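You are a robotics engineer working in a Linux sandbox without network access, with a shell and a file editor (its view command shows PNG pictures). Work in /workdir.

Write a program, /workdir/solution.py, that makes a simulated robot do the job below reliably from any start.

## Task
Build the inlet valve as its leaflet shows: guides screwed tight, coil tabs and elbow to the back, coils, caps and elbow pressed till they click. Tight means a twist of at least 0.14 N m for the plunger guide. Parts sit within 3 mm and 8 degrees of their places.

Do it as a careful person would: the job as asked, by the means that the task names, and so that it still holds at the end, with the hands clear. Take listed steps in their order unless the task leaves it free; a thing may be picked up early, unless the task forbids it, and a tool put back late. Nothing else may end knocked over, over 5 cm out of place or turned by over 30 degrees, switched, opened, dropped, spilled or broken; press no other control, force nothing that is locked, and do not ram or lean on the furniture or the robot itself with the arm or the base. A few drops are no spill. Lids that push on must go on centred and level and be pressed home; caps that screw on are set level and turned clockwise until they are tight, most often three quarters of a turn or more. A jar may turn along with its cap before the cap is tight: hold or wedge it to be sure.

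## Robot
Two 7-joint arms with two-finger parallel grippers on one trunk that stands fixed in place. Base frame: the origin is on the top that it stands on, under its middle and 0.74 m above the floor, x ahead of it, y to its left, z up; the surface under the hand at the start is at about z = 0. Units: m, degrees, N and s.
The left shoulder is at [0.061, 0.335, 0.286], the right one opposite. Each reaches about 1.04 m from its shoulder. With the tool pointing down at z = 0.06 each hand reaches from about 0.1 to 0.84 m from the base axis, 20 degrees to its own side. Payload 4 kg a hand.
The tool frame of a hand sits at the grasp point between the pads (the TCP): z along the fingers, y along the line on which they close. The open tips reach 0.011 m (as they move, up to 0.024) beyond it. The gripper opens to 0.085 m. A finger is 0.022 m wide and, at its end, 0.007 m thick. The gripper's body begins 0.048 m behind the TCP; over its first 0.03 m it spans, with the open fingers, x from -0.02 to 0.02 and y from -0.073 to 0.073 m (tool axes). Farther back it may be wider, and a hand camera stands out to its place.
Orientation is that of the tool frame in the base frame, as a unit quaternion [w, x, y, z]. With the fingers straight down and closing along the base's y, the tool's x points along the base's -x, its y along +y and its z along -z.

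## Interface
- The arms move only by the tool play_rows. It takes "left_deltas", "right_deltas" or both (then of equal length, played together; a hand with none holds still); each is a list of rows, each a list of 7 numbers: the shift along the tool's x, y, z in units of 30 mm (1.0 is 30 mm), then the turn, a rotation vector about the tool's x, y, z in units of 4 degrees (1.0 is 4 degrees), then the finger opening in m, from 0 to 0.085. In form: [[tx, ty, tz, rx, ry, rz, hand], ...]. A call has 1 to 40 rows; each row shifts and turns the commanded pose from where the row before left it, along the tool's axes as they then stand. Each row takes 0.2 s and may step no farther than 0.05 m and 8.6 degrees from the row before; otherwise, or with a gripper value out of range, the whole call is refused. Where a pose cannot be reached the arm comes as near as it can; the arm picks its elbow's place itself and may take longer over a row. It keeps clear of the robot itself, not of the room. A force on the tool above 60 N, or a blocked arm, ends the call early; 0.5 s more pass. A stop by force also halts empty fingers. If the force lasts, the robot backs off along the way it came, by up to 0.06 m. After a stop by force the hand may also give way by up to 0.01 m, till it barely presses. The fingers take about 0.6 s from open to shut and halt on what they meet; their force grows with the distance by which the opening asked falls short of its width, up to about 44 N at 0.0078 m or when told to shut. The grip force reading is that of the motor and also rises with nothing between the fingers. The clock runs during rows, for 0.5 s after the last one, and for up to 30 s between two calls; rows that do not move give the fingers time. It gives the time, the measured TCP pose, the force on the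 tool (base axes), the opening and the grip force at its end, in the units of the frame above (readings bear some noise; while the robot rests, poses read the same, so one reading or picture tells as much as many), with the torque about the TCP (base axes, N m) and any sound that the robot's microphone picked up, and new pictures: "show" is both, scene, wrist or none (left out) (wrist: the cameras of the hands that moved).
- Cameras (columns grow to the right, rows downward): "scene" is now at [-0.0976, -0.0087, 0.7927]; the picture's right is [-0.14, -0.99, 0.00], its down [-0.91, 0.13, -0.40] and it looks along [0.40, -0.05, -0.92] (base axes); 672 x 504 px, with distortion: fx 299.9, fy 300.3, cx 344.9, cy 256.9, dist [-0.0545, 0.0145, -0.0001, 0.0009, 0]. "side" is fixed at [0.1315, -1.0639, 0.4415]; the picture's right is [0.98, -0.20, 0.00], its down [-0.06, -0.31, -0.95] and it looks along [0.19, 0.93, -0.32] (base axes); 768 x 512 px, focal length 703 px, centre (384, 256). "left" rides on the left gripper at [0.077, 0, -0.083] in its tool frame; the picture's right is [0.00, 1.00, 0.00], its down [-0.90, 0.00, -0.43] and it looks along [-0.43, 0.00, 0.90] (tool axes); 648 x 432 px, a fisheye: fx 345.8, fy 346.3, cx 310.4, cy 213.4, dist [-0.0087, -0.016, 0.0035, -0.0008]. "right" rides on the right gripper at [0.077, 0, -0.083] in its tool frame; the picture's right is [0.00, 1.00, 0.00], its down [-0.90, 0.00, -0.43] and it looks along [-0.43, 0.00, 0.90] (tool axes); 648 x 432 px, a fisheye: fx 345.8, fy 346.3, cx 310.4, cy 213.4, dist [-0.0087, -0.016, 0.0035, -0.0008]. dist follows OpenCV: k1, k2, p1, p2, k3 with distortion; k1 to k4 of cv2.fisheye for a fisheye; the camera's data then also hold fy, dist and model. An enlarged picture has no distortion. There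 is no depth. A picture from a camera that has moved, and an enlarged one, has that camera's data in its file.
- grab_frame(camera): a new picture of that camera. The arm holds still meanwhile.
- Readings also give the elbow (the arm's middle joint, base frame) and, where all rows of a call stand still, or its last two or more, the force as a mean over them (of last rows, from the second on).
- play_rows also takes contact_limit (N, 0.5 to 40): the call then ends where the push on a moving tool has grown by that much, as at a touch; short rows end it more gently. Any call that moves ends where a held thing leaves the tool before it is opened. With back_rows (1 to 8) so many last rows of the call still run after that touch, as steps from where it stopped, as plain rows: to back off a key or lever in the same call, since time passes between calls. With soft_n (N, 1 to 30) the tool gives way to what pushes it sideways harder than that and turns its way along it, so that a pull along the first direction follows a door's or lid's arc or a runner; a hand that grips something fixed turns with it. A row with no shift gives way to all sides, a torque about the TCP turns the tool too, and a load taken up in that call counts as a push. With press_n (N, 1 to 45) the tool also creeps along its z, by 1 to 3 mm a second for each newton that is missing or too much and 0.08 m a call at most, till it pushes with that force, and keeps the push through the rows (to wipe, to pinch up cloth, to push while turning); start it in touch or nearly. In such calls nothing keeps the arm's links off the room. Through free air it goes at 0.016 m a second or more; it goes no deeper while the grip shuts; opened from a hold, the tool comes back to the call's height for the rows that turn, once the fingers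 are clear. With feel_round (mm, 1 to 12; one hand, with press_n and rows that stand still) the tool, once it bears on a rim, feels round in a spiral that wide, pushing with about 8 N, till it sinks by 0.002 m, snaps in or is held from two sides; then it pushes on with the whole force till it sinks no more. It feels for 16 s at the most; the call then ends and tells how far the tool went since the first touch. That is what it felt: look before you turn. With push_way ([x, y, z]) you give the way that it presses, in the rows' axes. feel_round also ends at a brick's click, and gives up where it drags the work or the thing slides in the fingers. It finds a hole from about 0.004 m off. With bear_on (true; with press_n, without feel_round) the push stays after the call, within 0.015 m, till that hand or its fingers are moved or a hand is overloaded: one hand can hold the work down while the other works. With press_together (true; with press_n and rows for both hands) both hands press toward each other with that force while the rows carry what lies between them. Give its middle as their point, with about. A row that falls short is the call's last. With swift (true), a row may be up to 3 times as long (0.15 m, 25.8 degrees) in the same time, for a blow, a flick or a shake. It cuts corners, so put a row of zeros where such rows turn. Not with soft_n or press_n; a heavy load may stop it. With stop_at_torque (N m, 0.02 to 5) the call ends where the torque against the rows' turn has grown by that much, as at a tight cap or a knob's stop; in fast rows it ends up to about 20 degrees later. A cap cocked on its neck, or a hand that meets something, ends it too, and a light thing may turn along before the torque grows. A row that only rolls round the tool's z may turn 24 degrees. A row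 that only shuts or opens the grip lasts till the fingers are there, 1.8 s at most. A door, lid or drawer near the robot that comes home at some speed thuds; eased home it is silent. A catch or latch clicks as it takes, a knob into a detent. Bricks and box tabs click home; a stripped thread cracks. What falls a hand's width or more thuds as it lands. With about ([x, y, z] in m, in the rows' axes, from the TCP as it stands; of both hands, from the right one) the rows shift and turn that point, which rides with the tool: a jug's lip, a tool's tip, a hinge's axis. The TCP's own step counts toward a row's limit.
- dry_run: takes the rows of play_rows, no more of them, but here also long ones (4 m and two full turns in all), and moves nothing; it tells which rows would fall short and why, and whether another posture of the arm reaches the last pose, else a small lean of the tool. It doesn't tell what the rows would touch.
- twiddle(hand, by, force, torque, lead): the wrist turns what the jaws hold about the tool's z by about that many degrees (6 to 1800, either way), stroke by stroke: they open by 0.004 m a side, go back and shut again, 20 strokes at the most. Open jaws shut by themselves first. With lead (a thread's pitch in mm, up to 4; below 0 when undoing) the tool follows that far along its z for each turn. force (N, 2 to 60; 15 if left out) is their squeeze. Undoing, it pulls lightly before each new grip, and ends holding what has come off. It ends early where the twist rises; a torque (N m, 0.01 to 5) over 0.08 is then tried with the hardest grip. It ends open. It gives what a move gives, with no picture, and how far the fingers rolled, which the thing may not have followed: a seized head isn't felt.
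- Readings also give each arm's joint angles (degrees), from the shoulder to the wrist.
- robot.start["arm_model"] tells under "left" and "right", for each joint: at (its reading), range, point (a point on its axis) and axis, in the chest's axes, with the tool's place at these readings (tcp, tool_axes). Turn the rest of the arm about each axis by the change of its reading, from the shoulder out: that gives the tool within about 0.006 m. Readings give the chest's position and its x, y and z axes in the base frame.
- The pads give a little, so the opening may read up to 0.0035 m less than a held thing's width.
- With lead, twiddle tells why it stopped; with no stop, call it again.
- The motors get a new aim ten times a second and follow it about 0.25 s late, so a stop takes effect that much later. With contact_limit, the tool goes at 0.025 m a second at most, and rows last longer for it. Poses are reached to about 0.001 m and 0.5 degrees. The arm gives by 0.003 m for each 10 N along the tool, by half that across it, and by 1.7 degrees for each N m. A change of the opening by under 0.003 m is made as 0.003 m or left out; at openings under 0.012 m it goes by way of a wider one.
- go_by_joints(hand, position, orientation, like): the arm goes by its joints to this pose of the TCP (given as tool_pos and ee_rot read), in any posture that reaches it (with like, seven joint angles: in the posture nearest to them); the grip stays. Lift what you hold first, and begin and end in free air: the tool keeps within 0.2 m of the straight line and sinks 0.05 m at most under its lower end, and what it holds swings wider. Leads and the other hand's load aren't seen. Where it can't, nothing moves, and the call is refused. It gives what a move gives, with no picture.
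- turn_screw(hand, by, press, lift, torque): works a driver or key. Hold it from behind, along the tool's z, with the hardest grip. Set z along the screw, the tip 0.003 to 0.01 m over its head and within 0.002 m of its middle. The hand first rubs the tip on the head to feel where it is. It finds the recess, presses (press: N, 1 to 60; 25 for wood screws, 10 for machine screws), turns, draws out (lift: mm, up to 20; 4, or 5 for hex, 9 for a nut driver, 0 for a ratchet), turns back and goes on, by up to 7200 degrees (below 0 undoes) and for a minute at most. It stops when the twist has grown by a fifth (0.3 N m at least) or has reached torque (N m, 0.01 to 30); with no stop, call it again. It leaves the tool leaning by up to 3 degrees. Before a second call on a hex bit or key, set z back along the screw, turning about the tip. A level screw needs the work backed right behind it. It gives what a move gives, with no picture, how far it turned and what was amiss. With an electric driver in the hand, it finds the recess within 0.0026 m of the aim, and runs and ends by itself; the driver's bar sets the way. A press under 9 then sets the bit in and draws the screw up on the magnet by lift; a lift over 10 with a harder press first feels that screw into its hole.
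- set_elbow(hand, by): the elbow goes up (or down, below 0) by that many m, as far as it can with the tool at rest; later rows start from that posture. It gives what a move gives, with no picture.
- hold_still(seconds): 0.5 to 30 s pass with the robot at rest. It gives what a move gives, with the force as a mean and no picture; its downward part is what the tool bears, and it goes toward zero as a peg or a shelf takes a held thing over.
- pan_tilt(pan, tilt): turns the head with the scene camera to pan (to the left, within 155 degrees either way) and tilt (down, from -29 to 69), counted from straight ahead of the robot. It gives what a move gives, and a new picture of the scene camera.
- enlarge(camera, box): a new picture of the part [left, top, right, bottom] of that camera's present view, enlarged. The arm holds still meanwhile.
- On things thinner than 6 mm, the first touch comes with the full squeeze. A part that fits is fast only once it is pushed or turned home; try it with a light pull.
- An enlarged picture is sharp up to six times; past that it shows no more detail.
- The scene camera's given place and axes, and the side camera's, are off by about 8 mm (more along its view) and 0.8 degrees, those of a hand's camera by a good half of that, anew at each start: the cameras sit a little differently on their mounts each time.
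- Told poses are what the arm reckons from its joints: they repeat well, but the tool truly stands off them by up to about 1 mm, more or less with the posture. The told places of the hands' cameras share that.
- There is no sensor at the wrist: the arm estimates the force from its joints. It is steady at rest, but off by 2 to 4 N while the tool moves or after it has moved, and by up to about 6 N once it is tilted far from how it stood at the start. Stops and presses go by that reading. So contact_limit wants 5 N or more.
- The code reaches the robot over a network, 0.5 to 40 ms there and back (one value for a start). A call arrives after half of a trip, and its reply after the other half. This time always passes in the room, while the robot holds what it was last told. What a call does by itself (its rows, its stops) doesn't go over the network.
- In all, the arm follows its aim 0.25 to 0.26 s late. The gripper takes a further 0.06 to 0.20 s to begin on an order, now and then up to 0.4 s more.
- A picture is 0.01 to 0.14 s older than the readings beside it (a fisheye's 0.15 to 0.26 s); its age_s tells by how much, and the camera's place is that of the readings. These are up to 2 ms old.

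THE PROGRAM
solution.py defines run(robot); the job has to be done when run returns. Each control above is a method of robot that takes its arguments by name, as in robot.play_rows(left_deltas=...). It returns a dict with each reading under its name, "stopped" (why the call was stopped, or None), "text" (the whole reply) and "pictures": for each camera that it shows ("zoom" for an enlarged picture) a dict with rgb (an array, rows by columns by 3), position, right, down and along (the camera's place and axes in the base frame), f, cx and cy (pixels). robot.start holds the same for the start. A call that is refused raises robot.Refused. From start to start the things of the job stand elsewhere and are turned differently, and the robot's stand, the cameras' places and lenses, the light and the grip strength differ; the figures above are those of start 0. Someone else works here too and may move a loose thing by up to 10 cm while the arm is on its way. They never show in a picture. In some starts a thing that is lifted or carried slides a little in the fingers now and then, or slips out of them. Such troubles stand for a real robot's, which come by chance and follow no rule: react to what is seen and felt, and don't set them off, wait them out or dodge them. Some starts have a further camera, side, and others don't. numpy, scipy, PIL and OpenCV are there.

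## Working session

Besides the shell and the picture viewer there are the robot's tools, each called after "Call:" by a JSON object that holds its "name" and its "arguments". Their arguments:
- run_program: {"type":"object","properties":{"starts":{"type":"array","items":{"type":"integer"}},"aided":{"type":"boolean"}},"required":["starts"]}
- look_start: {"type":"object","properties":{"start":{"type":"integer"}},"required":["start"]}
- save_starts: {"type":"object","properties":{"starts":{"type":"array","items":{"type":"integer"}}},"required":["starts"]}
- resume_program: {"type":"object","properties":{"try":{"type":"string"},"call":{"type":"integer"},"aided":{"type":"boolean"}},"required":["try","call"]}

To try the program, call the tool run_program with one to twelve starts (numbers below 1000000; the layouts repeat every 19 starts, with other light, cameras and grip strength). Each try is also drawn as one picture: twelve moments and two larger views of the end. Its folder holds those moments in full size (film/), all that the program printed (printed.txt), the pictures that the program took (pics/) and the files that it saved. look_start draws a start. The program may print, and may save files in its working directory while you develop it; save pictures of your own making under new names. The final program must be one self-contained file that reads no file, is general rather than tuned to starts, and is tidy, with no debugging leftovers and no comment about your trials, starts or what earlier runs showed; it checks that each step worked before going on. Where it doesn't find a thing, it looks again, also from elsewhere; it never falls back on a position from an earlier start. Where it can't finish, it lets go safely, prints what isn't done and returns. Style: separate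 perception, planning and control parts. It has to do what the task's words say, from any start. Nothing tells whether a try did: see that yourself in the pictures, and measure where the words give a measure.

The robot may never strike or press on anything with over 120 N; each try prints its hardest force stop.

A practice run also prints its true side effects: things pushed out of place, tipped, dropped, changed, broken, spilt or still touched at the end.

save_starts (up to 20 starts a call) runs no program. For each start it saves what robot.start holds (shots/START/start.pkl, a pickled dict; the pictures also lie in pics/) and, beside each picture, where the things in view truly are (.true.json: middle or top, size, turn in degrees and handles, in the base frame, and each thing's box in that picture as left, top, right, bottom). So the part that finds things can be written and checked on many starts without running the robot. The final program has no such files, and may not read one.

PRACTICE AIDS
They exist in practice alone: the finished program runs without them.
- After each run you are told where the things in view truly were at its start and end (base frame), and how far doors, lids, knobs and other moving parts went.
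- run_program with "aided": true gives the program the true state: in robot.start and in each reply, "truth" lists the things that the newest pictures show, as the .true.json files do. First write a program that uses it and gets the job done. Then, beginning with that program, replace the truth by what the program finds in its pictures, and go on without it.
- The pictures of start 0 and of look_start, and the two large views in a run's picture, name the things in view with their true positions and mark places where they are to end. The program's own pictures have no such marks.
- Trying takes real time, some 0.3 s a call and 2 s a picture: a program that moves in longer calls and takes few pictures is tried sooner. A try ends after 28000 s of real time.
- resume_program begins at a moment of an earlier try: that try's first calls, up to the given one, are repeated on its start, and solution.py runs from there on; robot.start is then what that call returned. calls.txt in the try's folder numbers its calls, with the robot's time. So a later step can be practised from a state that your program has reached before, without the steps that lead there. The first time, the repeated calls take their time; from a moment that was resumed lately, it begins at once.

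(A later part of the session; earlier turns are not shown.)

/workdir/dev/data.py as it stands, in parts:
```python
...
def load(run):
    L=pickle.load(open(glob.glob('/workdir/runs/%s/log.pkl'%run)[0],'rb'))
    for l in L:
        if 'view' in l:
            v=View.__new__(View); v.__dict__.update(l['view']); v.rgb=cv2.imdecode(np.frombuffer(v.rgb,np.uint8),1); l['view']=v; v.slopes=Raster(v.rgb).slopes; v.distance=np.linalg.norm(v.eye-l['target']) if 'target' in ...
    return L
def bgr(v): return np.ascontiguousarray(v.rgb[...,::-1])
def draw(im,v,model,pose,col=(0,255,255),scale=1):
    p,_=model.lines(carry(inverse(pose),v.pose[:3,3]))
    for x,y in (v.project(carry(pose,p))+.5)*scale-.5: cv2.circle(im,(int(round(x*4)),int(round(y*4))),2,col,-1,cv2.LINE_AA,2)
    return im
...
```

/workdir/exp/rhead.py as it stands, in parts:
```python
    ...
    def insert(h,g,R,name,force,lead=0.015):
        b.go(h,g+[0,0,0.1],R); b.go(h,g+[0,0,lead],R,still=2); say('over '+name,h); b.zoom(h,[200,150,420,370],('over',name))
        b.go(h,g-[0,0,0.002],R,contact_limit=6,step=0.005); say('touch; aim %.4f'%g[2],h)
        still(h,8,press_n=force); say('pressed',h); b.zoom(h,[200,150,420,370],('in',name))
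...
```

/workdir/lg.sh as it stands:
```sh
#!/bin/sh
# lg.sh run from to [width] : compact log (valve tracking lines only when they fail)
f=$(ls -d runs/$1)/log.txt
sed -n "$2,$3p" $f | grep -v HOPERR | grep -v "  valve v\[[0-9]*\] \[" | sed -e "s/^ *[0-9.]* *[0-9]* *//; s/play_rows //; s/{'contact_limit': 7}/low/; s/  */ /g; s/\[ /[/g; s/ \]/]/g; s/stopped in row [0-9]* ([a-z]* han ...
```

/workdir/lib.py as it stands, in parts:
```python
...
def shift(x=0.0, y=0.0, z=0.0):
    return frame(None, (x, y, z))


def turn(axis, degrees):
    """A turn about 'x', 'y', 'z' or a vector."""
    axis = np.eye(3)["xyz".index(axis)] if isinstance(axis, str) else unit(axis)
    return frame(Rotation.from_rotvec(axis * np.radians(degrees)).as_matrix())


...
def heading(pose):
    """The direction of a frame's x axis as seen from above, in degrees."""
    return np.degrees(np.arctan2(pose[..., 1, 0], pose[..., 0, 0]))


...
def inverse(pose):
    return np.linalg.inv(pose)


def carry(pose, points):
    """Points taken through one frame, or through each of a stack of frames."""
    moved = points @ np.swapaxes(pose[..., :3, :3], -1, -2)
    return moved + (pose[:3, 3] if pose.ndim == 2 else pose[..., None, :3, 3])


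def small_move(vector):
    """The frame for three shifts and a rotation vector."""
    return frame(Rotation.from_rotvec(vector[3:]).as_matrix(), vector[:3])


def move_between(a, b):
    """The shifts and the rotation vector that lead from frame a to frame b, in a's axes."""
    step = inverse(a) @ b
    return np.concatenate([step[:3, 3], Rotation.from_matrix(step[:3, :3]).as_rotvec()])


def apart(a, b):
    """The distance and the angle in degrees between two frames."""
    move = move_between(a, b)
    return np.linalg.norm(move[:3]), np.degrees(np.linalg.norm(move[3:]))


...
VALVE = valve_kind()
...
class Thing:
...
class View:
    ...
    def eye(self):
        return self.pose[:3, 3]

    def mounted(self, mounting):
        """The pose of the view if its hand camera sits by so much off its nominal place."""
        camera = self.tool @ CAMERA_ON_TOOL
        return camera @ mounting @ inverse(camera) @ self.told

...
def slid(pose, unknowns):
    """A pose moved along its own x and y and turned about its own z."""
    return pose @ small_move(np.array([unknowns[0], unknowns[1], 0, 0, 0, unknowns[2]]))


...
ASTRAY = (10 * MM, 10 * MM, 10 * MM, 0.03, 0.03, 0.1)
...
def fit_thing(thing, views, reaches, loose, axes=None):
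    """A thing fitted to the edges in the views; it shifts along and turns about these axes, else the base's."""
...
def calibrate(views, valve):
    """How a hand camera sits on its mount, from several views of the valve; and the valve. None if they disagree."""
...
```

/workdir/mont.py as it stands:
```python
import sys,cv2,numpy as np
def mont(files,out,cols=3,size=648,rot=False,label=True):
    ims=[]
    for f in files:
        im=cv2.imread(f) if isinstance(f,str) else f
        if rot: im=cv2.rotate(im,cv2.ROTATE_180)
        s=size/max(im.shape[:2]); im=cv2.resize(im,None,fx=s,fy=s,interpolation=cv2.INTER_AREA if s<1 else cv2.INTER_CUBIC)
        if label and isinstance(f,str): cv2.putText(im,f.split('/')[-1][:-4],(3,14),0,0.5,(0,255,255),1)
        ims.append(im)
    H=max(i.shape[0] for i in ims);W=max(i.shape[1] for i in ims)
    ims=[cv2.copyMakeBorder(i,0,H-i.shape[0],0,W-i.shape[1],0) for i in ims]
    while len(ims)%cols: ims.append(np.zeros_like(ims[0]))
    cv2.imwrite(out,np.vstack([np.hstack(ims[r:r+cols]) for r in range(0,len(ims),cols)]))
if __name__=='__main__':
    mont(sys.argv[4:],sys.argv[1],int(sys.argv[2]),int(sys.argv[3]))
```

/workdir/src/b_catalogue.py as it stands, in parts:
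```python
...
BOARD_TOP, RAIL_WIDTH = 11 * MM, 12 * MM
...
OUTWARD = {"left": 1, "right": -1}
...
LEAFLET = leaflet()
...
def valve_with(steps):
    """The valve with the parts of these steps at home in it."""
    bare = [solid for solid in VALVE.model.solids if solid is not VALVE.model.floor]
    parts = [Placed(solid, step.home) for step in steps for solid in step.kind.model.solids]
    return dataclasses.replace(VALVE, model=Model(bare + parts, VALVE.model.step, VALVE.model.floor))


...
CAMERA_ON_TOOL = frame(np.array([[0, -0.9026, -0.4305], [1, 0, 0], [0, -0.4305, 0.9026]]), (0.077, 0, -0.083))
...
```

```bash
cd /workdir && ./lg.sh 041_start323 1 26 220; for r in runs/04[1]_*; do echo $r; grep calibrate $r/log.txt | cut -c1-170; done; cat dev/sv.py; python3 dev/sv.py 041_start323 145 146 221 222 223 224 -raw
```

```text
calibrate [-6.3 0.3 -6.7 -0.1 0.1 -0.6] valve@[271.9 -80.3 34.] tilt 0 hd 1 sup 0.27 sh 0.00
calibrate [-5.3 2.7 -4 0.3 1.6 -0.6] valve@[273.1 -78.5 34.] tilt 0 hd 2 sup 0.29 sh 0.00
study v[15, 16] guide@[119.7 160.6 13.9] tilt 106 hd -74 sup 0.39 sh 0.46
study v[17, 18] guide@[261.3 -226.5 25.1] tilt 107 hd 120 sup 0.43 sh 0.41
study v[19, 20] plunger@[161.1 -279.4 15.] sup 0.29 sh 0.19
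study v[21, 22] guide@[262.3 -226.5 24.8] tilt 106 hd 120 sup 0.46 sh 0.43
study v[23, 24] diaphragm@[198.5 207 19.9] tilt 109 hd -180 sup 0.39 sh 0.26
study v[25, 26] blue coil@[331.5 211.5 27.] tilt 0 hd -168 sup 0.40 sh 0.30; diaphragm@[274.6 238.2 18.5] sup 0.35 sh 0.28; plunger@[331.5 267 26.] sup 0.35 sh 0.03
study v[27, 28] diaphragm@[199.1 175.3 20.2] tilt 114 hd -180 sup 0.27 sh 0.07; diaphragm@[198.6 191.8 20.3] tilt 114 hd -180 sup 0.29 sh 0.06
stock wanting {red coil: 1, plunger: 1}
!!! SETBACK the right arm finds no way to its goal call 148
study v[47, 48] red coil@[220.2 -394.1 27.] tilt 0 hd -159 sup 0.45 sh 0.56; screen@[309.1 -408.1 21.] sup 0.43 sh 0.36; diaphragm@[361.9 -373.2 18.5] sup 0.48 sh 0.32
study v[49, 50] blue cap@[373.3 -144.4 27.5] sup 0.42 sh 0.38
stock wanting {plunger: 1}
study v[69, 70] blue coil@[330.5 210.8 27.] tilt 0 hd -168 sup 0.39 sh 0.32; diaphragm@[274.1 237.2 18.5] sup 0.36 sh 0.26; plunger@[332.2 266.7 26.] sup 0.35 sh 0.04
!!! SETBACK the right arm finds no way to its goal call 224
study v[71, 72] guide@[120.3 157.8 14.] tilt 105 hd -60 sup 0.40 sh 0.39; diaphragm@[194.4 222.8 20.5] tilt 118 hd -180 sup 0.32 sh 0.18
study v[73, 74] 
study v[75, 76] elbow@[407.2 -91.8 20.2] tilt 90 hd 115 sup 0.53 sh 0.50
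study v[77, 78] screen@[305.9 67.2 21.] sup 0.40 sh 0.27
study v[79, 80] diaphragm@[195 245.8 19.8] tilt 109 hd -180 sup 0.28 sh 0.21; diaphragm@[200 174.1 22.8] tilt 80 hd -180 sup 0.26 sh 0.08
study v[81, 82] diaphragm@[195.9 206 19.8] tilt 109 hd -180 sup 0.27 sh 0.24
study v[83, 84] diaphragm@[195.2 205.7 20.1] tilt 105 hd 180 sup 0.31 sh 0.32
stock wanting {plunger: 1}
=== DO elbow (outlet) attempt 0 call 272 MB 317
study v[85, 86] blue cap@[377 -146.8 27.5] sup 0.46 sh 0.53; elbow@[404.8 -90.3 20.] tilt 90 hd 116 sup 0.46 sh 0.38
runs/041_start318
  34.1    3 calibrate [ 2.4 -0.5  2.9  0.  -0.1 -0.4] valve@[271.2 -80.   34. ] tilt 0 hd 0 sup 0.54 sh 0.00
  73.5    5 calibrate [-1.4 -0.9  8.   0.1  0.  -0.3] valve@[271.1 -78.7  34. ] tilt 0 hd -0 sup 0.51 sh 0.00
runs/041_start320
  25.4    3 calibrate [-2.4 -1.4 -4.  -0.3  0.4 -0.2] valve@[271.2  20.1  34. ] tilt 0 hd 1 sup 0.53 sh 0.00
  63.5    5 calibrate [ 2.  -1.6  1.5 -0.4  0.1  0.6] valve@[270.2  20.   34. ] tilt 0 hd -0 sup 0.53 sh 0.00
runs/041_start322
  27.2    3 calibrate None None
  27.2    3 !!! SETBACK the left camera could not be calibrated call 14
  55.3    6 calibrate [-2.7 -0.8 -1.7 -0.  -0.7 -0.4] valve@[270.7 119.3  34. ] tilt 0 hd 0 sup 0.25 sh 0.00
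 104.2    8 calibrate [ 2.4 -6.2  4.1 -0.5 -0.5  0.2] valve@[270.6 117.8  34. ] tilt 0 hd -0 sup 0.49 sh 0.00
runs/041_start323
  35.3    3 calibrate [-6.3  0.3 -6.7 -0.1  0.1 -0.6] valve@[271.9 -80.3  34. ] tilt 0 hd 1 sup 0.27 sh 0.00
  89.9    5 calibrate [-5.3  2.7 -4.   0.3  1.6 -0.6] valve@[273.1 -78.5  34. ] tilt 0 hd 2 sup 0.29 sh 0.00
runs/041_start327
  35.2    3 calibrate [ 1.2 -0.4 -7.  -0.3  0.2 -0.3] valve@[270.9 -79.6  34. ] tilt 0 hd 1 sup 0.56 sh 0.00
  74.9    5 calibrate [-1.1  0.3  6.4 -0.4  0.   0.1] valve@[270.3 -80.5  34. ] tilt 0 hd 0 sup 0.59 sh 0.00
runs/041_start328
  35.4    3 calibrate [-1.  -5.8 -5.9 -0.1  0.3  0. ] valve@[270.8 -80.8  34. ] tilt 0 hd 0 sup 0.56 sh 0.00
  90.8    5 calibrate [-1.6 -3.7 -2.  -0.3  0.4 -0.2] valve@[271.2 -78.1  34. ] tilt 0 hd 0 sup 0.44 sh 0.00
runs/041_start330
  37.8    3 calibrate [-7.3  1.5 -3.4 -0.3  0.3 -0.9] valve@[271.3 -79.5  34. ] tilt 0 hd 1 sup 0.55 sh 0.00
  90.7    6 calibrate [-0.9  0.9  1.8 -0.1  0.1  0.1] valve@[272.  -77.8  34. ] tilt 0 hd -0 sup 0.57 sh 0.00
runs/041_start332
  26.2    3 calibrate [ 3.5 -0.7 -6.  -0.2  0.3 -0.1] valve@[271.5  19.4  34. ] tilt 0 hd 0 sup 0.57 sh 0.00
  65.3    5 calibrate [-5.2  3.6 -0.5 -0.3  0.   0.7] valve@[271.8  20.4  34. ] tilt 0 hd -0 sup 0.50 sh 0.00
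"""sv.py run i j k ... : montage of logged views with their fits -> pics/a.png"""
import sys; sys.path.insert(0,'dev')
from data import *
L=load(sys.argv[1]); ims=[]; idx=[int(a) for a in sys.argv[2:] if a.isdigit()]
for i in idx:
    l=L[i]; im=bgr(l['view'])
    if '-raw' not in sys.argv:
        for k,p in l['fits']: draw(im,l['view'],KINDS[k].model,p)
    if '-v' in sys.argv: draw(im,l['view'],valve_with(tuple(LEAFLET[k] for k in l['fitted'])).model,l['valve'],(255,0,255))
    cv2.putText(im,str(i),(4,24),0,.9,(0,255,0),2); ims.append(im)
n=min(len(ims),4 if len(ims)<13 else 6); mont(ims,'pics/a.png',n,min(648,1900//n))
```

View /workdir/pics/a.png

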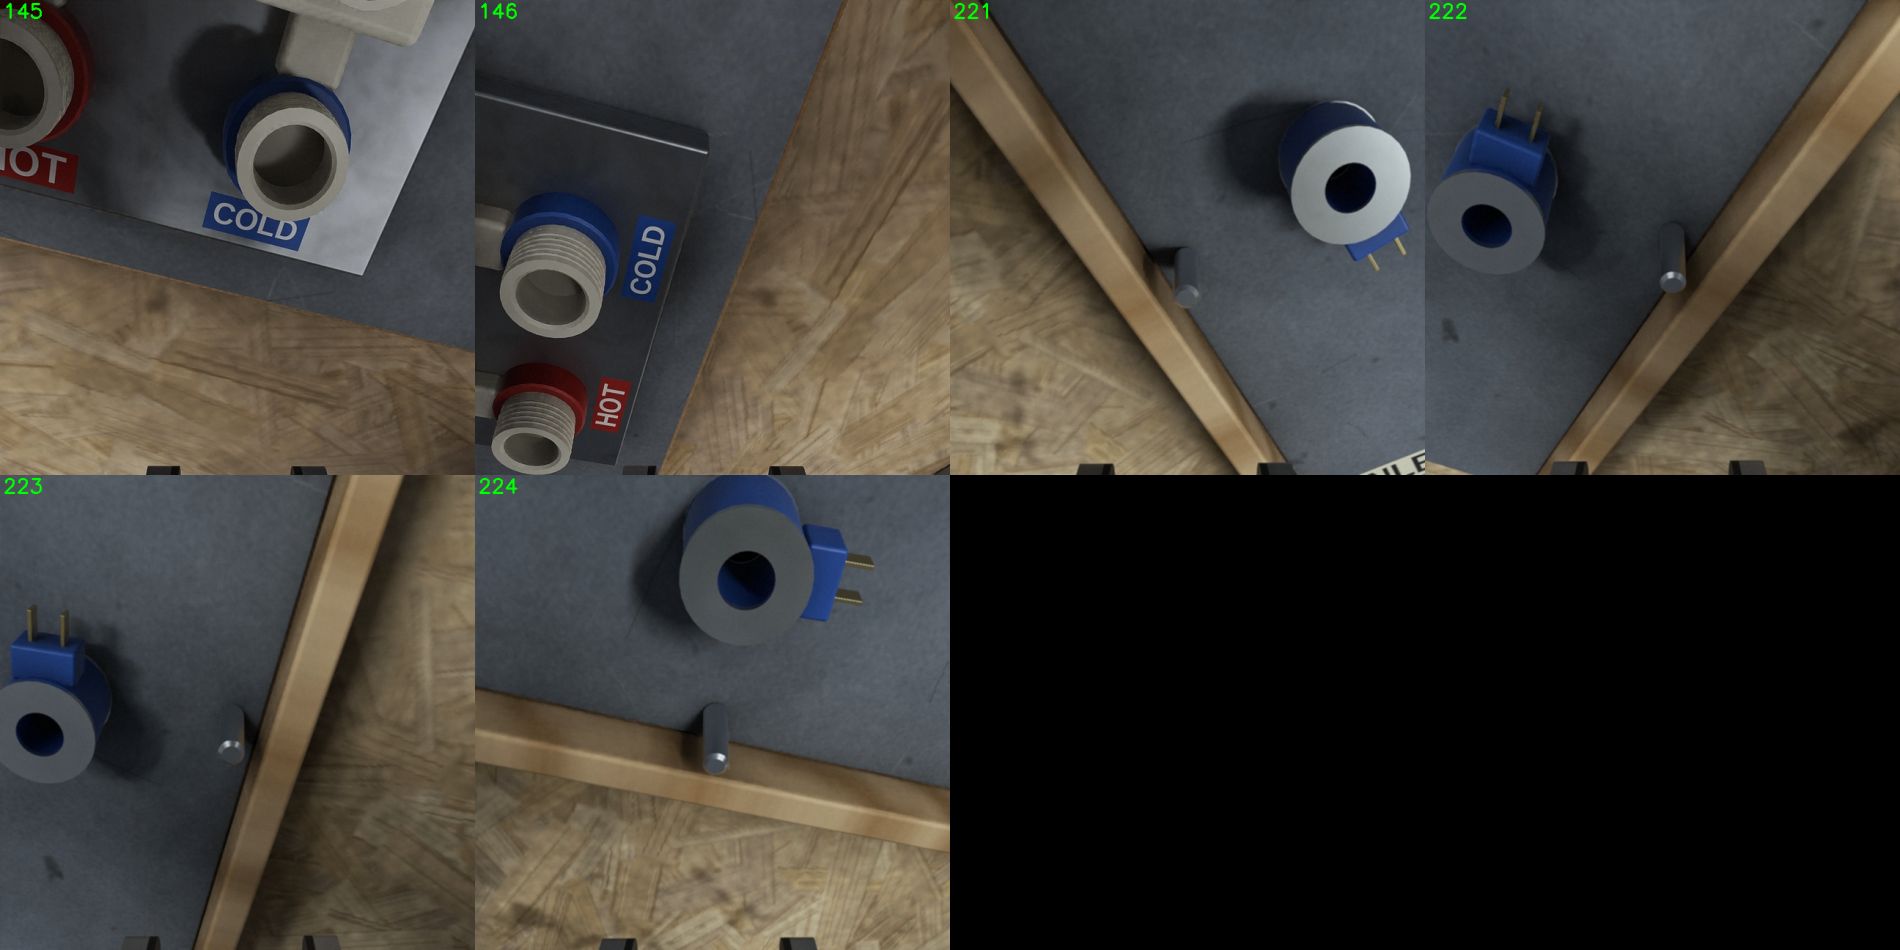

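```bash
cd /workdir && cat > dev/x_cal.py <<'EOF'
import sys; sys.path.insert(0,'dev')
from data import *
import lib
run=sys.argv[1]; L=load(run); ims=[]
for i,l in enumerate(L[:16]): print(i,l['side'],l['target'],round(l['view'].distance,3),l['view'].eye, l['valve'] is not None and l['valve'][:3,3])
groups=[[int(a) for a in g.split(',')] for g in sys.argv[2:]]
for g in groups:
    views=[L[i]['view'] for i in g]; valve=Thing(VALVE,L[g[0]]['valve'])
    for v in views: v.pose=v.told
    fe=lib.fit_edges
    def fe2(*a,**k):
        r=fe(*a,**k); print('   fit',(r[0]*1000).round(1),r[1]); return r
    lib.fit_edges=fe2
    r=calibrate(views,valve); lib.fit_edges=fe
    if r:
      for v in views:
        v.pose=v.mounted(r[0]); im=bgr(v); draw(im,v,VALVE.model,r[1].pose); ims.append(im)
mont(ims,'pics/a.png',3,648)
EOF
python3 dev/x_cal.py 041_start323 1,2,3 8,9,10
```

```text
0 left [ 0.2937 -0.0751  0.03  ] 0.329 [ 0.3163 -0.1575  0.3477] False
1 left [ 0.2643 -0.0812  0.034 ] 0.24 [ 0.2805 -0.1411  0.2655] [ 0.2643 -0.0812  0.011 ]
2 left [ 0.2643 -0.0812  0.034 ] 0.24 [ 0.3833 -0.0125  0.2304] [ 0.2643 -0.0812  0.011 ]
3 left [ 0.2643 -0.0812  0.034 ] 0.239 [0.168  0.0161 0.2305] [ 0.2643 -0.0812  0.011 ]
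4 left [0.1787 0.2119 0.015 ] 0.346 [0.1727 0.3017 0.3492] [ 0.2719 -0.0803  0.011 ]
5 left [0.3787 0.2084 0.015 ] 0.346 [0.3732 0.2979 0.3488] [ 0.2719 -0.0803  0.011 ]
6 left [0.3754 0.0185 0.015 ] 0.346 [0.3695 0.1083 0.3491] [ 0.2719 -0.0803  0.011 ]
7 left [0.1754 0.0219 0.015 ] 0.346 [0.2149 0.103  0.3493] [ 0.2719 -0.0803  0.011 ]
8 right [ 0.2719 -0.0803  0.034 ] 0.241 [ 0.2881 -0.0196  0.2666] [ 0.2719 -0.0803  0.011 ]
9 right [ 0.2719 -0.0803  0.034 ] 0.241 [ 0.3922 -0.1492  0.2313] [ 0.2719 -0.0803  0.011 ]
10 right [ 0.2719 -0.0803  0.034 ] 0.24 [ 0.1356 -0.08    0.2315] [ 0.2719 -0.0803  0.011 ]
11 right [ 0.1721 -0.168   0.015 ] 0.345 [ 0.0864 -0.1724  0.3496] [ 0.2731 -0.0785  0.011 ]
12 right [ 0.3721 -0.1715  0.015 ] 0.345 [ 0.2872 -0.1542  0.3486] [ 0.2731 -0.0785  0.011 ]
13 right [ 0.3687 -0.3615  0.015 ] 0.346 [ 0.3214 -0.2889  0.3495] [ 0.2731 -0.0785  0.011 ]
14 right [ 0.1688 -0.358   0.015 ] 0.345 [ 0.2421 -0.3095  0.3486] [ 0.2731 -0.0785  0.011 ]
15 right [0.1168 0.1557 0.0138] 0.206 [0.1973 0.1836 0.201 ] [ 0.2731 -0.0785  0.011 ]
   fit [ -1.6   3.6  -5.7 -10.7   1.    0.2] [0.6461]
   fit [ -6.4   0.2  -4.7  -4.4 -12.7 109.3] [0.6689]
   fit [ 2.7 -5.2 -5.3 10.9 -0.8 -3.3] [0.5982]
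   fit [ 7.6  0.8  7.  -6.3  0.4 -6.7 -2.   1.4 -9.9] [0.5919 0.2707 0.5449]
   fit [   1.8   -7.2   -4.2    0.2   -3.8 -108. ] [0.6353]
   fit [ -2.6   1.1  -3.9   3.8  -4.7 -11.6] [0.5507]
   fit [ 1.  -1.4 -3.6  0.8 -5.1 -7. ] [0.5708]
   fit [  1.2   1.8  16.3  -5.3   2.7  -4.    6.1  28.4 -10.7] [0.2881 0.5076 0.5445]
```

View /workdir/pics/a.png

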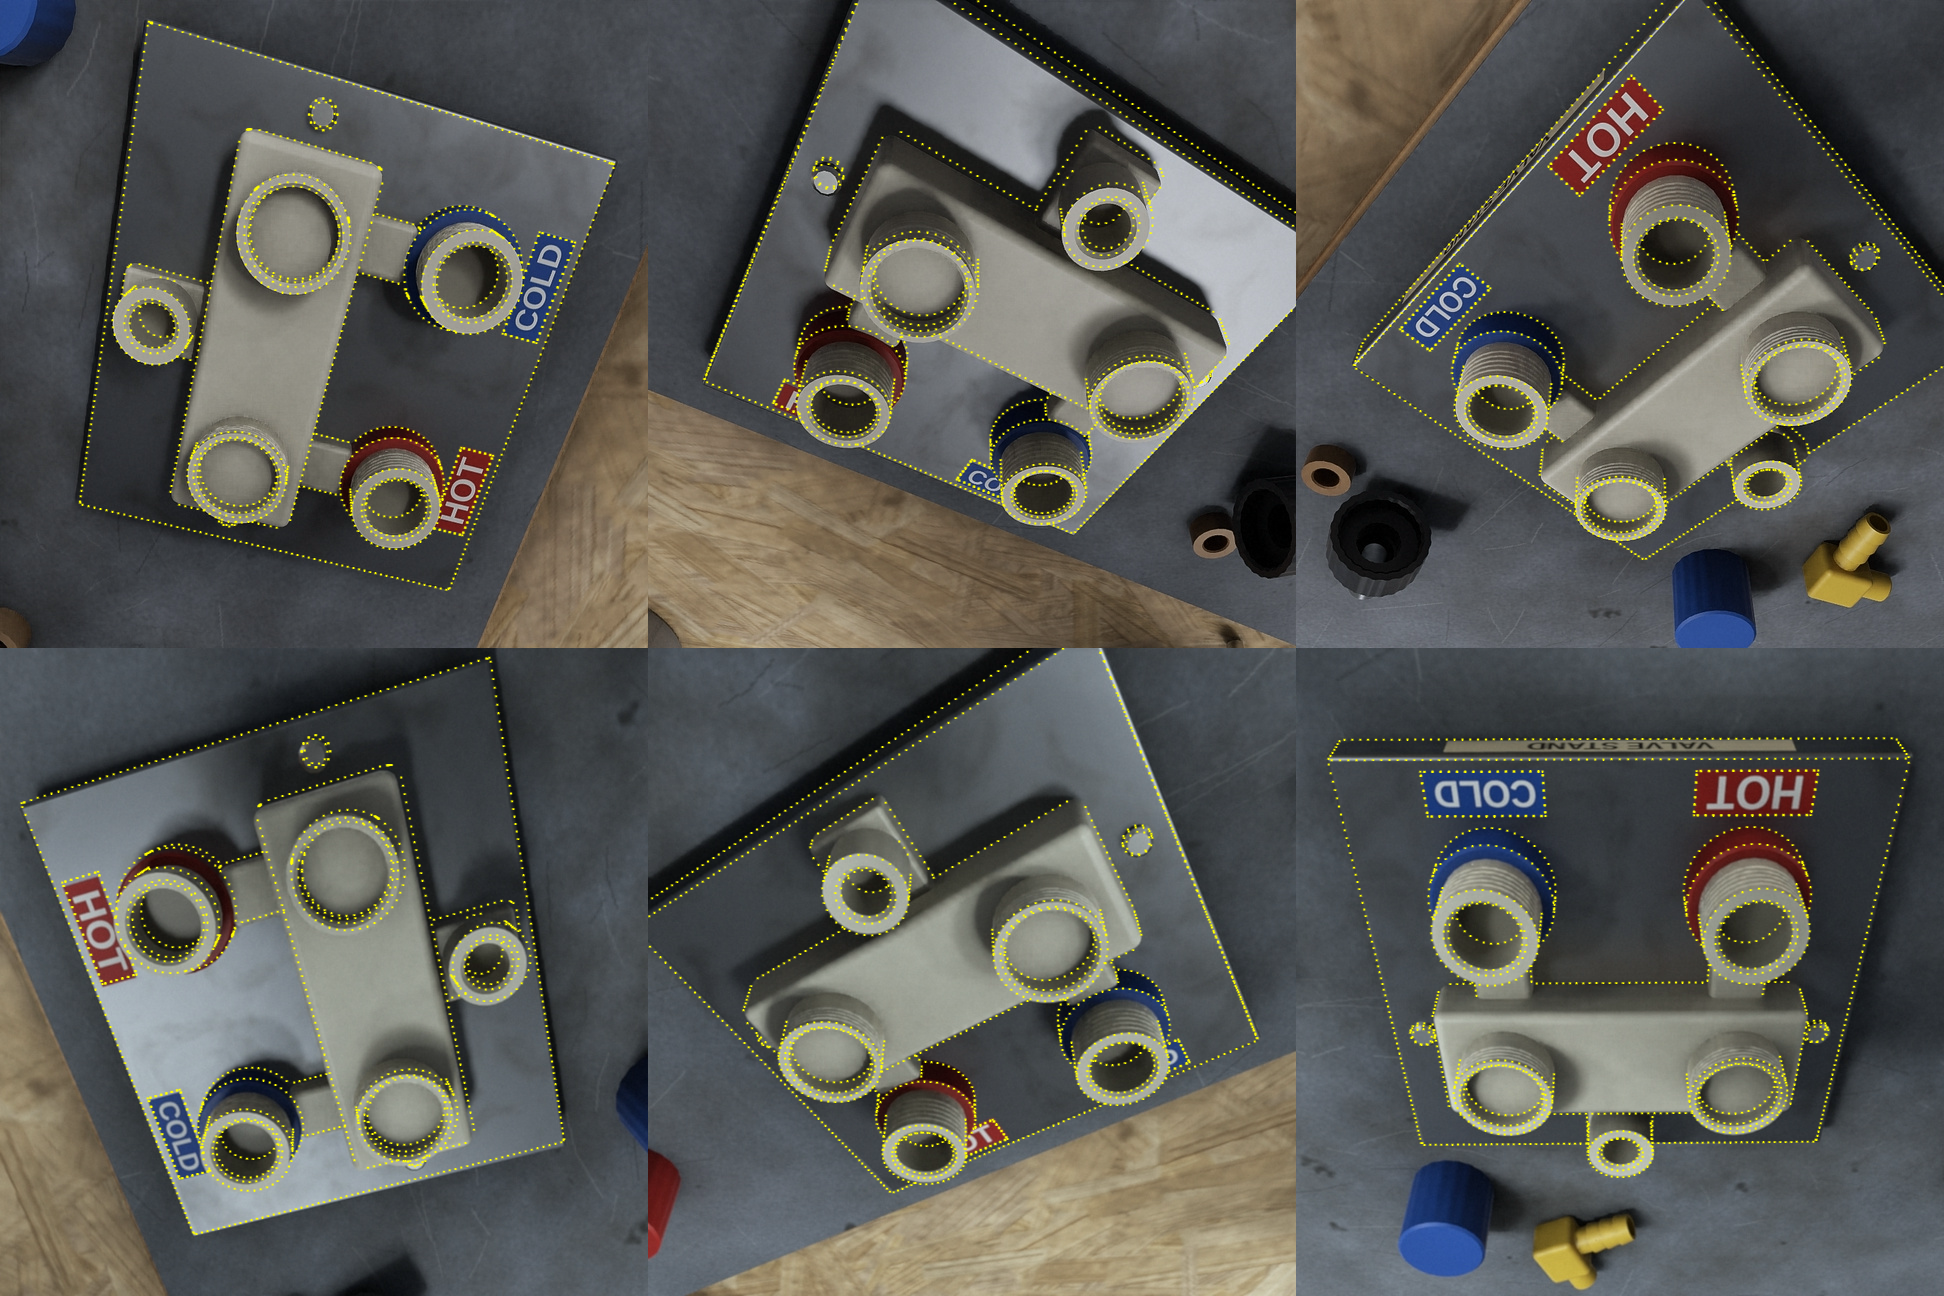

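```bash
cd /workdir && cat > dev/c_ref.py <<'EOF'
"""per-view 6-dof valve fits of whole runs -> dev/cref/RUN.pkl"""
import sys,os; sys.path.insert(0,'dev')
from data import *
os.makedirs('dev/cref',exist_ok=True)
for run in sys.argv[1:]:
    L=load(run); out=[]
    for i,l in enumerate(L):
        if l['valve'] is None or l['load'] or i<11: continue
        v=l['view']
        if np.linalg.norm(l['target']-l['valve'][:3,3]-(0,0,.04))>.075 or v.distance>.26: continue
        th=Thing(valve_with(tuple(LEAFLET[k] for k in l['fitted'])),l['valve'])
        f=fit_thing(th,[v],(4,2.5,1.5,1),ASTRAY)
        out.append(dict(i=i,side=l['side'],tool=v.tool,told=v.told,pose=v.pose,incam=inverse(v.pose)@f.pose,sup=f.support,d=v.distance,valve=l['valve']))
        v.slopes=None
        if len(out)>=70: break
    pickle.dump(out,open('dev/cref/%s.pkl'%run,'wb')); print(run,len(out),flush=True)
EOF
export OMP_NUM_THREADS=1 OPENBLAS_NUM_THREADS=1
(timeout 560 python3 dev/c_ref.py $(cd runs; ls -d 041_*) > /tmp/c1.txt 2>&1 &) ; timeout 560 python3 dev/c_ref.py $(cd runs; ls -d 039_*); sleep 5; cat /tmp/c1.txt
```

```text
039_start306 54
039_start307 54
039_start309 63
039_start310 54
039_start311 57
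039_start312 57
039_start316 57
039_start317 54
041_start318 19
041_start320 51
041_start322 57
041_start323 70
041_start327 54
041_start328 57
041_start330 54
041_start332 54
```

```bash
cd /workdir && cat > dev/c_eval.py <<'EOF'
import sys,os; sys.path.insert(0,'dev')
from data import *
np.set_printoptions(precision=1,suppress=True,linewidth=190)
def mounted(d,M):
    c=d['tool']@CAMERA_ON_TOOL; return c@M@inverse(c)@d['told']
def disc(d,M,valve):
    mid=shift(z=.03)
    return move_between(valve@mid,mounted(d,M)@d['incam']@mid)
def solve(D,st=.0008,sr=.003):
    V=D[0]['valve']; V=shift(V[0,3],V[1,3],BOARD_TOP)@turn('z',heading(V))
    loose=np.array([.01,.01,.05,.004,.004,.008,.01,.01,.01]); s=np.array([st]*3+[sr]*3)
    f=lambda u: np.concatenate([disc(d,small_move(u[3:]),slid(V,u))/s for d in D]+[u/loose])
    r=least_squares(f,np.zeros(9),x_scale=loose,loss='soft_l1',f_scale=1.5)
    res=r.fun[:-9].reshape(-1,6)*s
    return r.x[3:],res
if __name__=='__main__':
  REF={}
  for f in sorted(glob.glob('dev/cref/*.pkl')):
    A=pickle.load(open(f,'rb')); run=os.path.basename(f)[:-4]
    for side in OUTWARD:
        D=[d for d in A if d['side']==side and d['sup']>.42 and apart(d['valve'],A[0]['valve'])[0]<.004]
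        if len(D)<6: continue
        u,res=solve(D); d=D[0]; c=d['tool']@CAMERA_ON_TOOL
        M=inverse(c)@d['pose']@inverse(d['told'])@c; used=move_between(np.eye(4),M)
        pad=carry(inverse(CAMERA_ON_TOOL),np.array([0,0,.03]))
        e=CAMERA_ON_TOOL[:3,:3]@(carry(M,pad)-carry(small_move(u),pad))
        REF[run,side]=u
        print(run,side[0],'%2d'%len(D),'ref',u*1e3,'used-ref',(used-u)*1e3,'at pads',e*1e3,'scatter',res.std(0)*1e3)
  pickle.dump(REF,open('dev/ref.pkl','wb'))
EOF
python3 dev/c_eval.py
```

```text
039_start306 l 30 ref [-2.2  2.8 -7.1 -3.5  0.7  2.9] used-ref [-0.  -0.2  0.  -1.3  0.3 -0.8] at pads [-0.  0. -0.] scatter [0.3 0.3 0.4 4.  3.9 2.8]
039_start306 r 24 ref [-4.9 -1.6  0.2 -8.  -7.2 -3. ] used-ref [-0.6  0.2  0.5  0.9  1.6  1.4] at pads [-0.2 -0.4  0.4] scatter [0.5 0.4 0.4 2.  2.  2.6]
039_start307 l 17 ref [ 1.8  1.7  7.3  0.2 -8.  -4.4] used-ref [-0.9 -0.7  0.3 -3.3  4.6 -4.5] at pads [ 0.2 -0.2  0.3] scatter [0.3 0.3 0.3 3.9 2.5 2.5]
039_start307 r 37 ref [ 0.3  0.2  7.  -4.9  0.5 -0.3] used-ref [ 0.6 -0.5 -0.1 -3.2 -1.6  1.2] at pads [ 0.1  0.3 -0.2] scatter [0.3 0.4 0.5 2.4 2.3 2.5]
039_start309 l 31 ref [-1.6  0.7  1.2 -7.2  1.4 -4.5] used-ref [-0.2 -0.3 -0.1 -0.6 -0.2 -4.4] at pads [ 0.2 -0.1  0. ] scatter [0.3 0.3 0.5 3.6 3.1 2.2]
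039_start310 l 25 ref [ -3.7  -5.1  -5.2 -14.6  -8.4  -7.6] used-ref [-0.8 -0.1 -0.5  0.4  2.4 -3.6] at pads [ 0.4 -0.4 -0.3] scatter [0.2 0.4 0.5 2.2 3.4 3.7]
039_start310 r 29 ref [-0.2 -4.8  2.2 -4.6  7.5  1.4] used-ref [ 0.2 -0.1 -0.1 -1.8  0.7 -1.7] at pads [-0.1  0.3 -0.1] scatter [0.4 0.3 0.4 2.2 3.  3.3]
039_start311 l 24 ref [-4.2 -1.8  2.4 -5.8 -6.5  2.8] used-ref [-1.7 -0.1 -0.1  0.5  5.8 -6.4] at pads [ 0.2 -0.8  0. ] scatter [0.4 0.4 0.4 2.3 3.3 2.8]
039_start311 r 33 ref [ -0.6   0.1   8.9 -10.3   6.9  11.6] used-ref [ 0.2 -0.5 -0.3 -1.9  3.4 -5.7] at pads [ 0.4  0.8 -0.2] scatter [0.3 0.3 0.5 2.2 1.8 2.8]
039_start312 l 39 ref [ -1.1   3.2 -10.4  -9.9  -2.7  -2. ] used-ref [-0.1  0.1 -0.7  0.8  0.1 -1.1] at pads [ 0.3 -0.1 -0.6] scatter [0.4 0.3 0.5 3.4 4.1 3.9]
039_start312 r 18 ref [ -0.8  -4.2   4.9 -11.4   5.4   2.9] used-ref [ 0.3 -0.  -0.4 -0.2 -0.4 -1.1] at pads [ 0.1  0.3 -0.4] scatter [0.2 0.3 0.2 1.5 1.7 2.4]
039_start316 l 17 ref [-1.6  1.5 -1.2 -1.2 -1.6 -0.7] used-ref [-0.7 -0.8 -0.6 -3.6  3.3 -7.3] at pads [ 0.6 -0.1 -0.5] scatter [0.3 0.5 0.4 4.4 3.8 1.9]
039_start316 r 40 ref [ 1.9 -3.2 -1.5  3.3  0.1 -5.6] used-ref [ 0.6 -0.1 -0.3 -1.2 -2.3  2.9] at pads [ 0.1  0.3 -0.3] scatter [0.4 0.4 0.4 1.9 2.2 2.6]
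039_start317 l 46 ref [ 2.  -0.5  9.4 -0.  -1.8 -3.1] used-ref [ 0.8 -0.1 -0.7 -0.2 -4.9  5.2] at pads [ 0.4 -0.  -0.6] scatter [0.3 0.3 0.4 2.2 2.6 2.3]
039_start317 r  8 ref [ 6.1 -1.4 -0.8 -1.9  1.9  5.8] used-ref [0.2 0.2 0.1 0.9 1.6 2.2] at pads [-0.1  0.4  0.1] scatter [0.3 0.3 0.8 5.6 7.6 3. ]
041_start318 r 14 ref [-1.1 -1.   8.3  2.8 -1.4 -2.4] used-ref [-0.3  0.1 -0.3 -0.3  1.5 -2.8] at pads [-0.   0.  -0.3] scatter [0.4 0.6 0.5 4.5 5.4 1.3]
041_start320 l 51 ref [-0.9 -0.1 -4.  -0.4 -0.8  6.8] used-ref [ -1.5  -1.3   0.   -4.3   7.2 -10.2] at pads [ 0.7 -0.3  0.2] scatter [0.5 0.3 0.4 3.6 4.3 2.2]
041_start322 l 28 ref [-3.7 -1.5 -2.4 -2.3 -6.3 -2.7] used-ref [ 1.1  0.7  0.7  1.6 -5.5 -3.9] at pads [-0.8  0.4  0.5] scatter [0.5 0.5 0.4 2.9 3.7 4.1]
041_start322 r 29 ref [ 1.9 -6.   4.2 -6.6 -6.1 -3.9] used-ref [-1.9  6.  -4.2  6.6  6.1  3.9] at pads [-2.9 -1.1 -5.8] scatter [0.5 0.4 0.6 3.3 5.3 3.1]
041_start323 l 13 ref [ -6.7  -0.9  -7.2  -8.7   5.  -11.3] used-ref [ 0.3  1.3  0.5  6.7 -3.4  1.3] at pads [-0.6 -0.2  0.5] scatter [0.5 0.5 0.4 2.6 2.7 2.6]
041_start323 r 34 ref [ 1.4  0.9 -4.7  1.1 -3.2  4.1] used-ref [ -6.7   1.8   0.7   5.   31.7 -15.1] at pads [-1.3 -2.1  0.2] scatter [0.5 1.1 0.4 4.7 5.1 8.2]
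041_start327 l 24 ref [ 1.6 -0.  -6.6 -4.2  1.1  0.1] used-ref [-0.3 -0.4 -0.5 -1.5  2.6 -4.8] at pads [ 0.4  0.1 -0.4] scatter [0.5 0.3 0.3 2.1 2.2 3.3]
041_start327 r 30 ref [-1.2 -0.2  6.4 -7.9 -0.5  4.5] used-ref [ 0.   0.5  0.   1.6  1.1 -2.1] at pads [-0.3  0.2 -0.1] scatter [0.3 0.4 0.5 2.5 4.5 8.3]
041_start328 l 39 ref [-0.5 -6.2 -6.  -4.2  4.1  5.6] used-ref [-0.4  0.4  0.   2.   1.8 -4.8] at pads [-0.1 -0.1  0. ] scatter [0.4 0.4 0.5 3.2 3.9 2.5]
041_start328 r 18 ref [-1.3 -3.3 -2.3 -3.8  6.1 -0.8] used-ref [-0.3 -0.4  0.2 -0.7  0.6 -3.1] at pads [ 0.2 -0.1  0.4] scatter [0.3 0.3 0.3 1.2 1.3 2.5]
041_start330 l 45 ref [ -6.2   2.3  -3.4  -1.1   2.7 -10.7] used-ref [-1.2 -0.9 -0.  -4.2  2.1 -5.2] at pads [ 0.3 -0.8  0. ] scatter [0.6 0.5 0.4 2.  3.2 5.2]
041_start330 r  9 ref [-1.   0.4  1.3 -2.   0.5  0.6] used-ref [0.1 0.4 0.6 1.  1.9 0.7] at pads [-0.5  0.3  0.4] scatter [0.4 0.3 0.6 3.  6.  6.7]
041_start332 l 45 ref [ 3.4 -1.5 -5.6 -5.4  4.5  2. ] used-ref [ 0.1  0.9 -0.4  2.6 -0.  -4.6] at pads [-0.3  0.2 -0.5] scatter [0.3 0.4 0.4 2.1 2.1 3.3]
041_start332 r  9 ref [-4.7  3.2 -0.3 -6.6 -1.9 11.4] used-ref [-0.5  0.4 -0.1  1.2  2.   1.4] at pads [-0.2 -0.2 -0.2] scatter [0.2 0.3 0.4 2.6 2.8 1.6]
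```

```bash
cd /workdir && cat > dev/c_prev.py <<'EOF'
import sys,os; sys.path.insert(0,'dev')
from c_eval import *
allr=[]
for f in sorted(glob.glob('dev/cref/*.pkl')):
    A=pickle.load(open(f,'rb')); run=os.path.basename(f)[:-4]
    C=[l.split() for l in open('runs/%s/calls.txt'%run) if l[0].isdigit()]
    E=[k for k,c in enumerate(C) if c[3]=='enlarge']
    s=''
    for side in OUTWARD:
        D=[d for d in A if d['side']==side and d['sup']>.42 and apart(d['valve'],A[0]['valve'])[0]<.004]
        if len(D)<6: continue
        u,res=solve(D)
        for d,r in zip(D,res):
            k=E[d['i']]; allr.append((run,C[k-1][3],np.linalg.norm(r[:3])*1e3,np.linalg.norm(r[3:])*1e3))
            if '323' in run: print(side,d['i'],C[k-1][3],float(C[k-1][1])-float(C[k-2][1]),r*1e3,round(d['sup'],2))
    R=[a for a in allr if a[0]==run]
    print(run,{k:(len([a for a in R if a[1]==k]),np.round(np.percentile([a[2] for a in R if a[1]==k],(50,100)),2).tolist()) for k in sorted({a[1] for a in R})})
EOF
python3 dev/c_prev.py; head -42 runs/041_start323/calls.txt
```

```text
039_start306 {'go_by_joints': (54, [0.59, 1.73])}
039_start307 {'go_by_joints': (52, [0.55, 1.65]), 'play_rows': (2, [0.7, 0.82])}
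039_start309 {'go_by_joints': (30, [0.4, 1.4]), 'play_rows': (1, [1.2, 1.2])}
039_start310 {'go_by_joints': (52, [0.49, 1.78]), 'play_rows': (2, [0.43, 0.6])}
039_start311 {'go_by_joints': (55, [0.59, 1.51]), 'play_rows': (2, [0.59, 0.75])}
039_start312 {'go_by_joints': (56, [0.47, 1.5]), 'play_rows': (1, [0.66, 0.66])}
039_start316 {'go_by_joints': (54, [0.6, 1.41]), 'play_rows': (3, [0.37, 0.73])}
039_start317 {'go_by_joints': (54, [0.58, 1.91])}
041_start318 {'go_by_joints': (14, [0.8, 1.69])}
041_start320 {'go_by_joints': (51, [0.53, 2.29])}
041_start322 {'go_by_joints': (56, [0.64, 1.71]), 'play_rows': (1, [2.17, 2.17])}
left 100 go_by_joints 2.6000000000000227 [-0.   0.5 -0.5  3.2 -2.9  1.9] 0.6
left 101 go_by_joints 2.199999999999932 [-0.3 -0.4  0.1 -3.6 -1.2 -0.2] 0.54
left 111 go_by_joints 1.7000000000000455 [-0.6  0.1  0.7 -1.9 -4.4  3.9] 0.56
left 112 go_by_joints 2.2999999999999545 [-0.3  0.6 -0.5  2.  -7.   0.5] 0.56
left 113 go_by_joints 2.3999999999999773 [ 0.3  0.3  0.2 -2.7 -2.6 -6.7] 0.65
left 114 go_by_joints 2.900000000000091 [-0.1 -0.1 -0.1  3.4 -3.4 -0.4] 0.58
left 115 go_by_joints 2.5 [ 0.7  0.5 -0.2 -0.8 -2.6  0.4] 0.62
left 141 go_by_joints 2.0 [ 0.4  0.3  0.3 -1.5 -5.8  1.2] 0.57
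left 142 go_by_joints 2.0 [ 0.9 -0.9  0.6  0.7 -6.6  1.4] 0.58
left 147 go_by_joints 3.400000000000091 [ 0.1 -0.1 -0.4 -2.5 -7.2 -1.9] 0.56
left 148 go_by_joints 2.099999999999909 [  0.   -0.4   0.3  -3.4 -10.1   2.5] 0.55
left 167 go_by_joints 2.0 [-0.2 -0.9  0.2 -5.  -8.5 -2. ] 0.6
left 168 go_by_joints 2.5 [-0.8  0.3 -0.6 -2.3 -1.1 -3. ] 0.48
right 73 go_by_joints 3.6999999999999886 [ 0.5  0.2  0.5  2.8 -5.7 -0.4] 0.61
right 74 go_by_joints 2.2000000000000455 [-0.3  0.2  0.3 -5.2  4.  -3.9] 0.5
right 121 go_by_joints 1.8000000000000682 [ 0.1  0.4  0.2  3.7 -1.6  0.2] 0.58
right 122 go_by_joints 2.5 [ 0.1 -0.   0.  -0.6 -0.8 -1.3] 0.56
right 128 go_by_joints 2.3999999999999773 [ 0.1 -0.2 -0.3  0.1 -0.5 -1.3] 0.6
right 129 go_by_joints 2.1000000000000227 [-0.4  0.  -0.2  2.7 -1.8  0.7] 0.52
right 251 go_by_joints 2.1000000000001364 [  0.2  -0.3  -0.5   2.1 -12.9  -1.7] 0.56
right 252 go_by_joints 2.2000000000000455 [ 1.   0.2  0.3  4.1 -8.7  6.1] 0.51
right 269 go_by_joints 3.2999999999999545 [-0.   0.3 -0.   0.3 -4.6  0.3] 0.54
right 270 go_by_joints 2.3999999999998636 [-0.   0.3  0.3 -2.3 -5.5 -0.1] 0.49
right 275 go_by_joints 2.7000000000000455 [  0.5   0.3   0.5   2.  -16.5  -1.4] 0.63
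right 276 go_by_joints 2.6000000000001364 [-0.5  0.7  0.1 13.7 -0.9  0.8] 0.5
right 277 play_rows 3.0 [-0.4  0.5  0.5  2.3  0.4  0.4] 0.53
right 278 go_by_joints 2.099999999999909 [-0.2  0.1  0.1 -4.  -6.4  1.2] 0.57
right 301 go_by_joints 1.7999999999999545 [ 0.1 -0.1 -0.4  3.4 -4.6  0.1] 0.55
right 302 go_by_joints 2.599999999999909 [-0.1  0.   0.1 -2.4 -6.3  2. ] 0.52
right 313 go_by_joints 2.5 [ 0.  -0.  -0.7  0.1 -6.6 -0.9] 0.59
right 314 go_by_joints 2.2000000000000455 [-0.5 -1.2 -0.4 -6.3 -7.1  4.2] 0.52
right 339 go_by_joints 2.099999999999909 [ 0.1 -0.2 -0.5  3.  -3.6 -2. ] 0.58
right 340 go_by_joints 2.099999999999909 [-0.4 -0.4 -0.4 -1.8 -1.6  3.7] 0.53
right 345 go_by_joints 1.599999999999909 [ 0.2  0.1 -0.1 -2.1 -4.4  2. ] 0.55
right 346 go_by_joints 2.099999999999909 [ 0.4  0.4 -0.6 -2.6 -3.8  7.1] 0.56
right 393 go_by_joints 3.799999999999727 [ 0.3  0.1 -0.1  1.8 -8.   0.2] 0.54
right 394 go_by_joints 2.700000000000273 [ 0.2  0.2  0.  -8.  -7.6  3.4] 0.47
right 453 go_by_joints 2.100000000000364 [ 0.4  0.3  0.2  0.4 -5.6  2.2] 0.53
right 454 go_by_joints 2.599999999999909 [ 0.4  0.5  0.   1.4 -7.1 -3.9] 0.43
right 464 go_by_joints 2.699999999999818 [ 0.1 -0.1  0.9  1.3 -6.9 -0. ] 0.48
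right 465 go_by_joints 2.0 [-0.2 -0.4 -0.2 -2.9 -7.2  1.6] 0.56
right 479 go_by_joints 2.599999999999909 [-0.   0.3  0.7 17.  14.  -2.4] 0.48
right 480 go_by_joints 2.0 [ 0.5  0.1  0.4  2.3 -3.6  2. ] 0.58
right 481 go_by_joints 2.200000000000273 [-0.5  0.  -0.5 -0.1 -1.9 -2.9] 0.54
right 482 go_by_joints 2.0 [ 0.2 -0.  -0.1  1.9 -3.1 -0.7] 0.57
right 512 go_by_joints 1.7999999999997272 [ -2.   -3.9  -0.1  -4.3   3.3 -31.9] 0.6
right 513 go_by_joints 1.900000000000091 [ -0.7  -4.5   0.2  -0.   -1.4 -34. ] 0.5
041_start323 {'go_by_joints': (46, [0.59, 4.6]), 'play_rows': (1, [0.8, 0.8])}
041_start327 {'go_by_joints': (52, [0.61, 1.64]), 'play_rows': (2, [0.24, 0.28])}
041_start328 {'go_by_joints': (55, [0.53, 1.47]), 'play_rows': (2, [0.66, 0.91])}
041_start330 {'go_by_joints': (51, [0.71, 1.72]), 'play_rows': (3, [0.43, 0.62])}
041_start332 {'go_by_joints': (53, [0.47, 1.55]), 'play_rows': (1, [0.47, 0.47])}
1 3.0 s go_by_joints
2 7.5 s go_by_joints
3 9.8 s go_by_joints
4 12.0 s go_by_joints
5 14.2 s go_by_joints
6 14.2 s enlarge
7 16.4 s go_by_joints
8 16.4 s enlarge
9 19.1 s go_by_joints
10 21.6 s go_by_joints
11 21.6 s enlarge
12 24.4 s go_by_joints
13 27.1 s go_by_joints
14 29.9 s go_by_joints
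15 32.5 s go_by_joints
16 35.3 s go_by_joints
17 35.3 s enlarge
18 39.9 s go_by_joints
19 42.5 s go_by_joints
20 45.1 s go_by_joints
21 47.7 s go_by_joints
22 50.4 s go_by_joints
23 52.9 s go_by_joints
24 55.6 s go_by_joints
25 55.7 s enlarge
26 57.6 s go_by_joints
27 57.6 s enlarge
28 59.7 s go_by_joints
29 59.7 s enlarge
30 61.5 s go_by_joints
31 61.6 s enlarge
32 63.8 s go_by_joints
33 66.5 s go_by_joints
34 68.5 s go_by_joints
35 70.7 s go_by_joints
36 73.3 s go_by_joints
37 75.5 s go_by_joints
38 75.5 s enlarge
39 78.1 s go_by_joints
40 80.6 s go_by_joints
41 80.6 s enlarge
42 83.0 s go_by_joints
```

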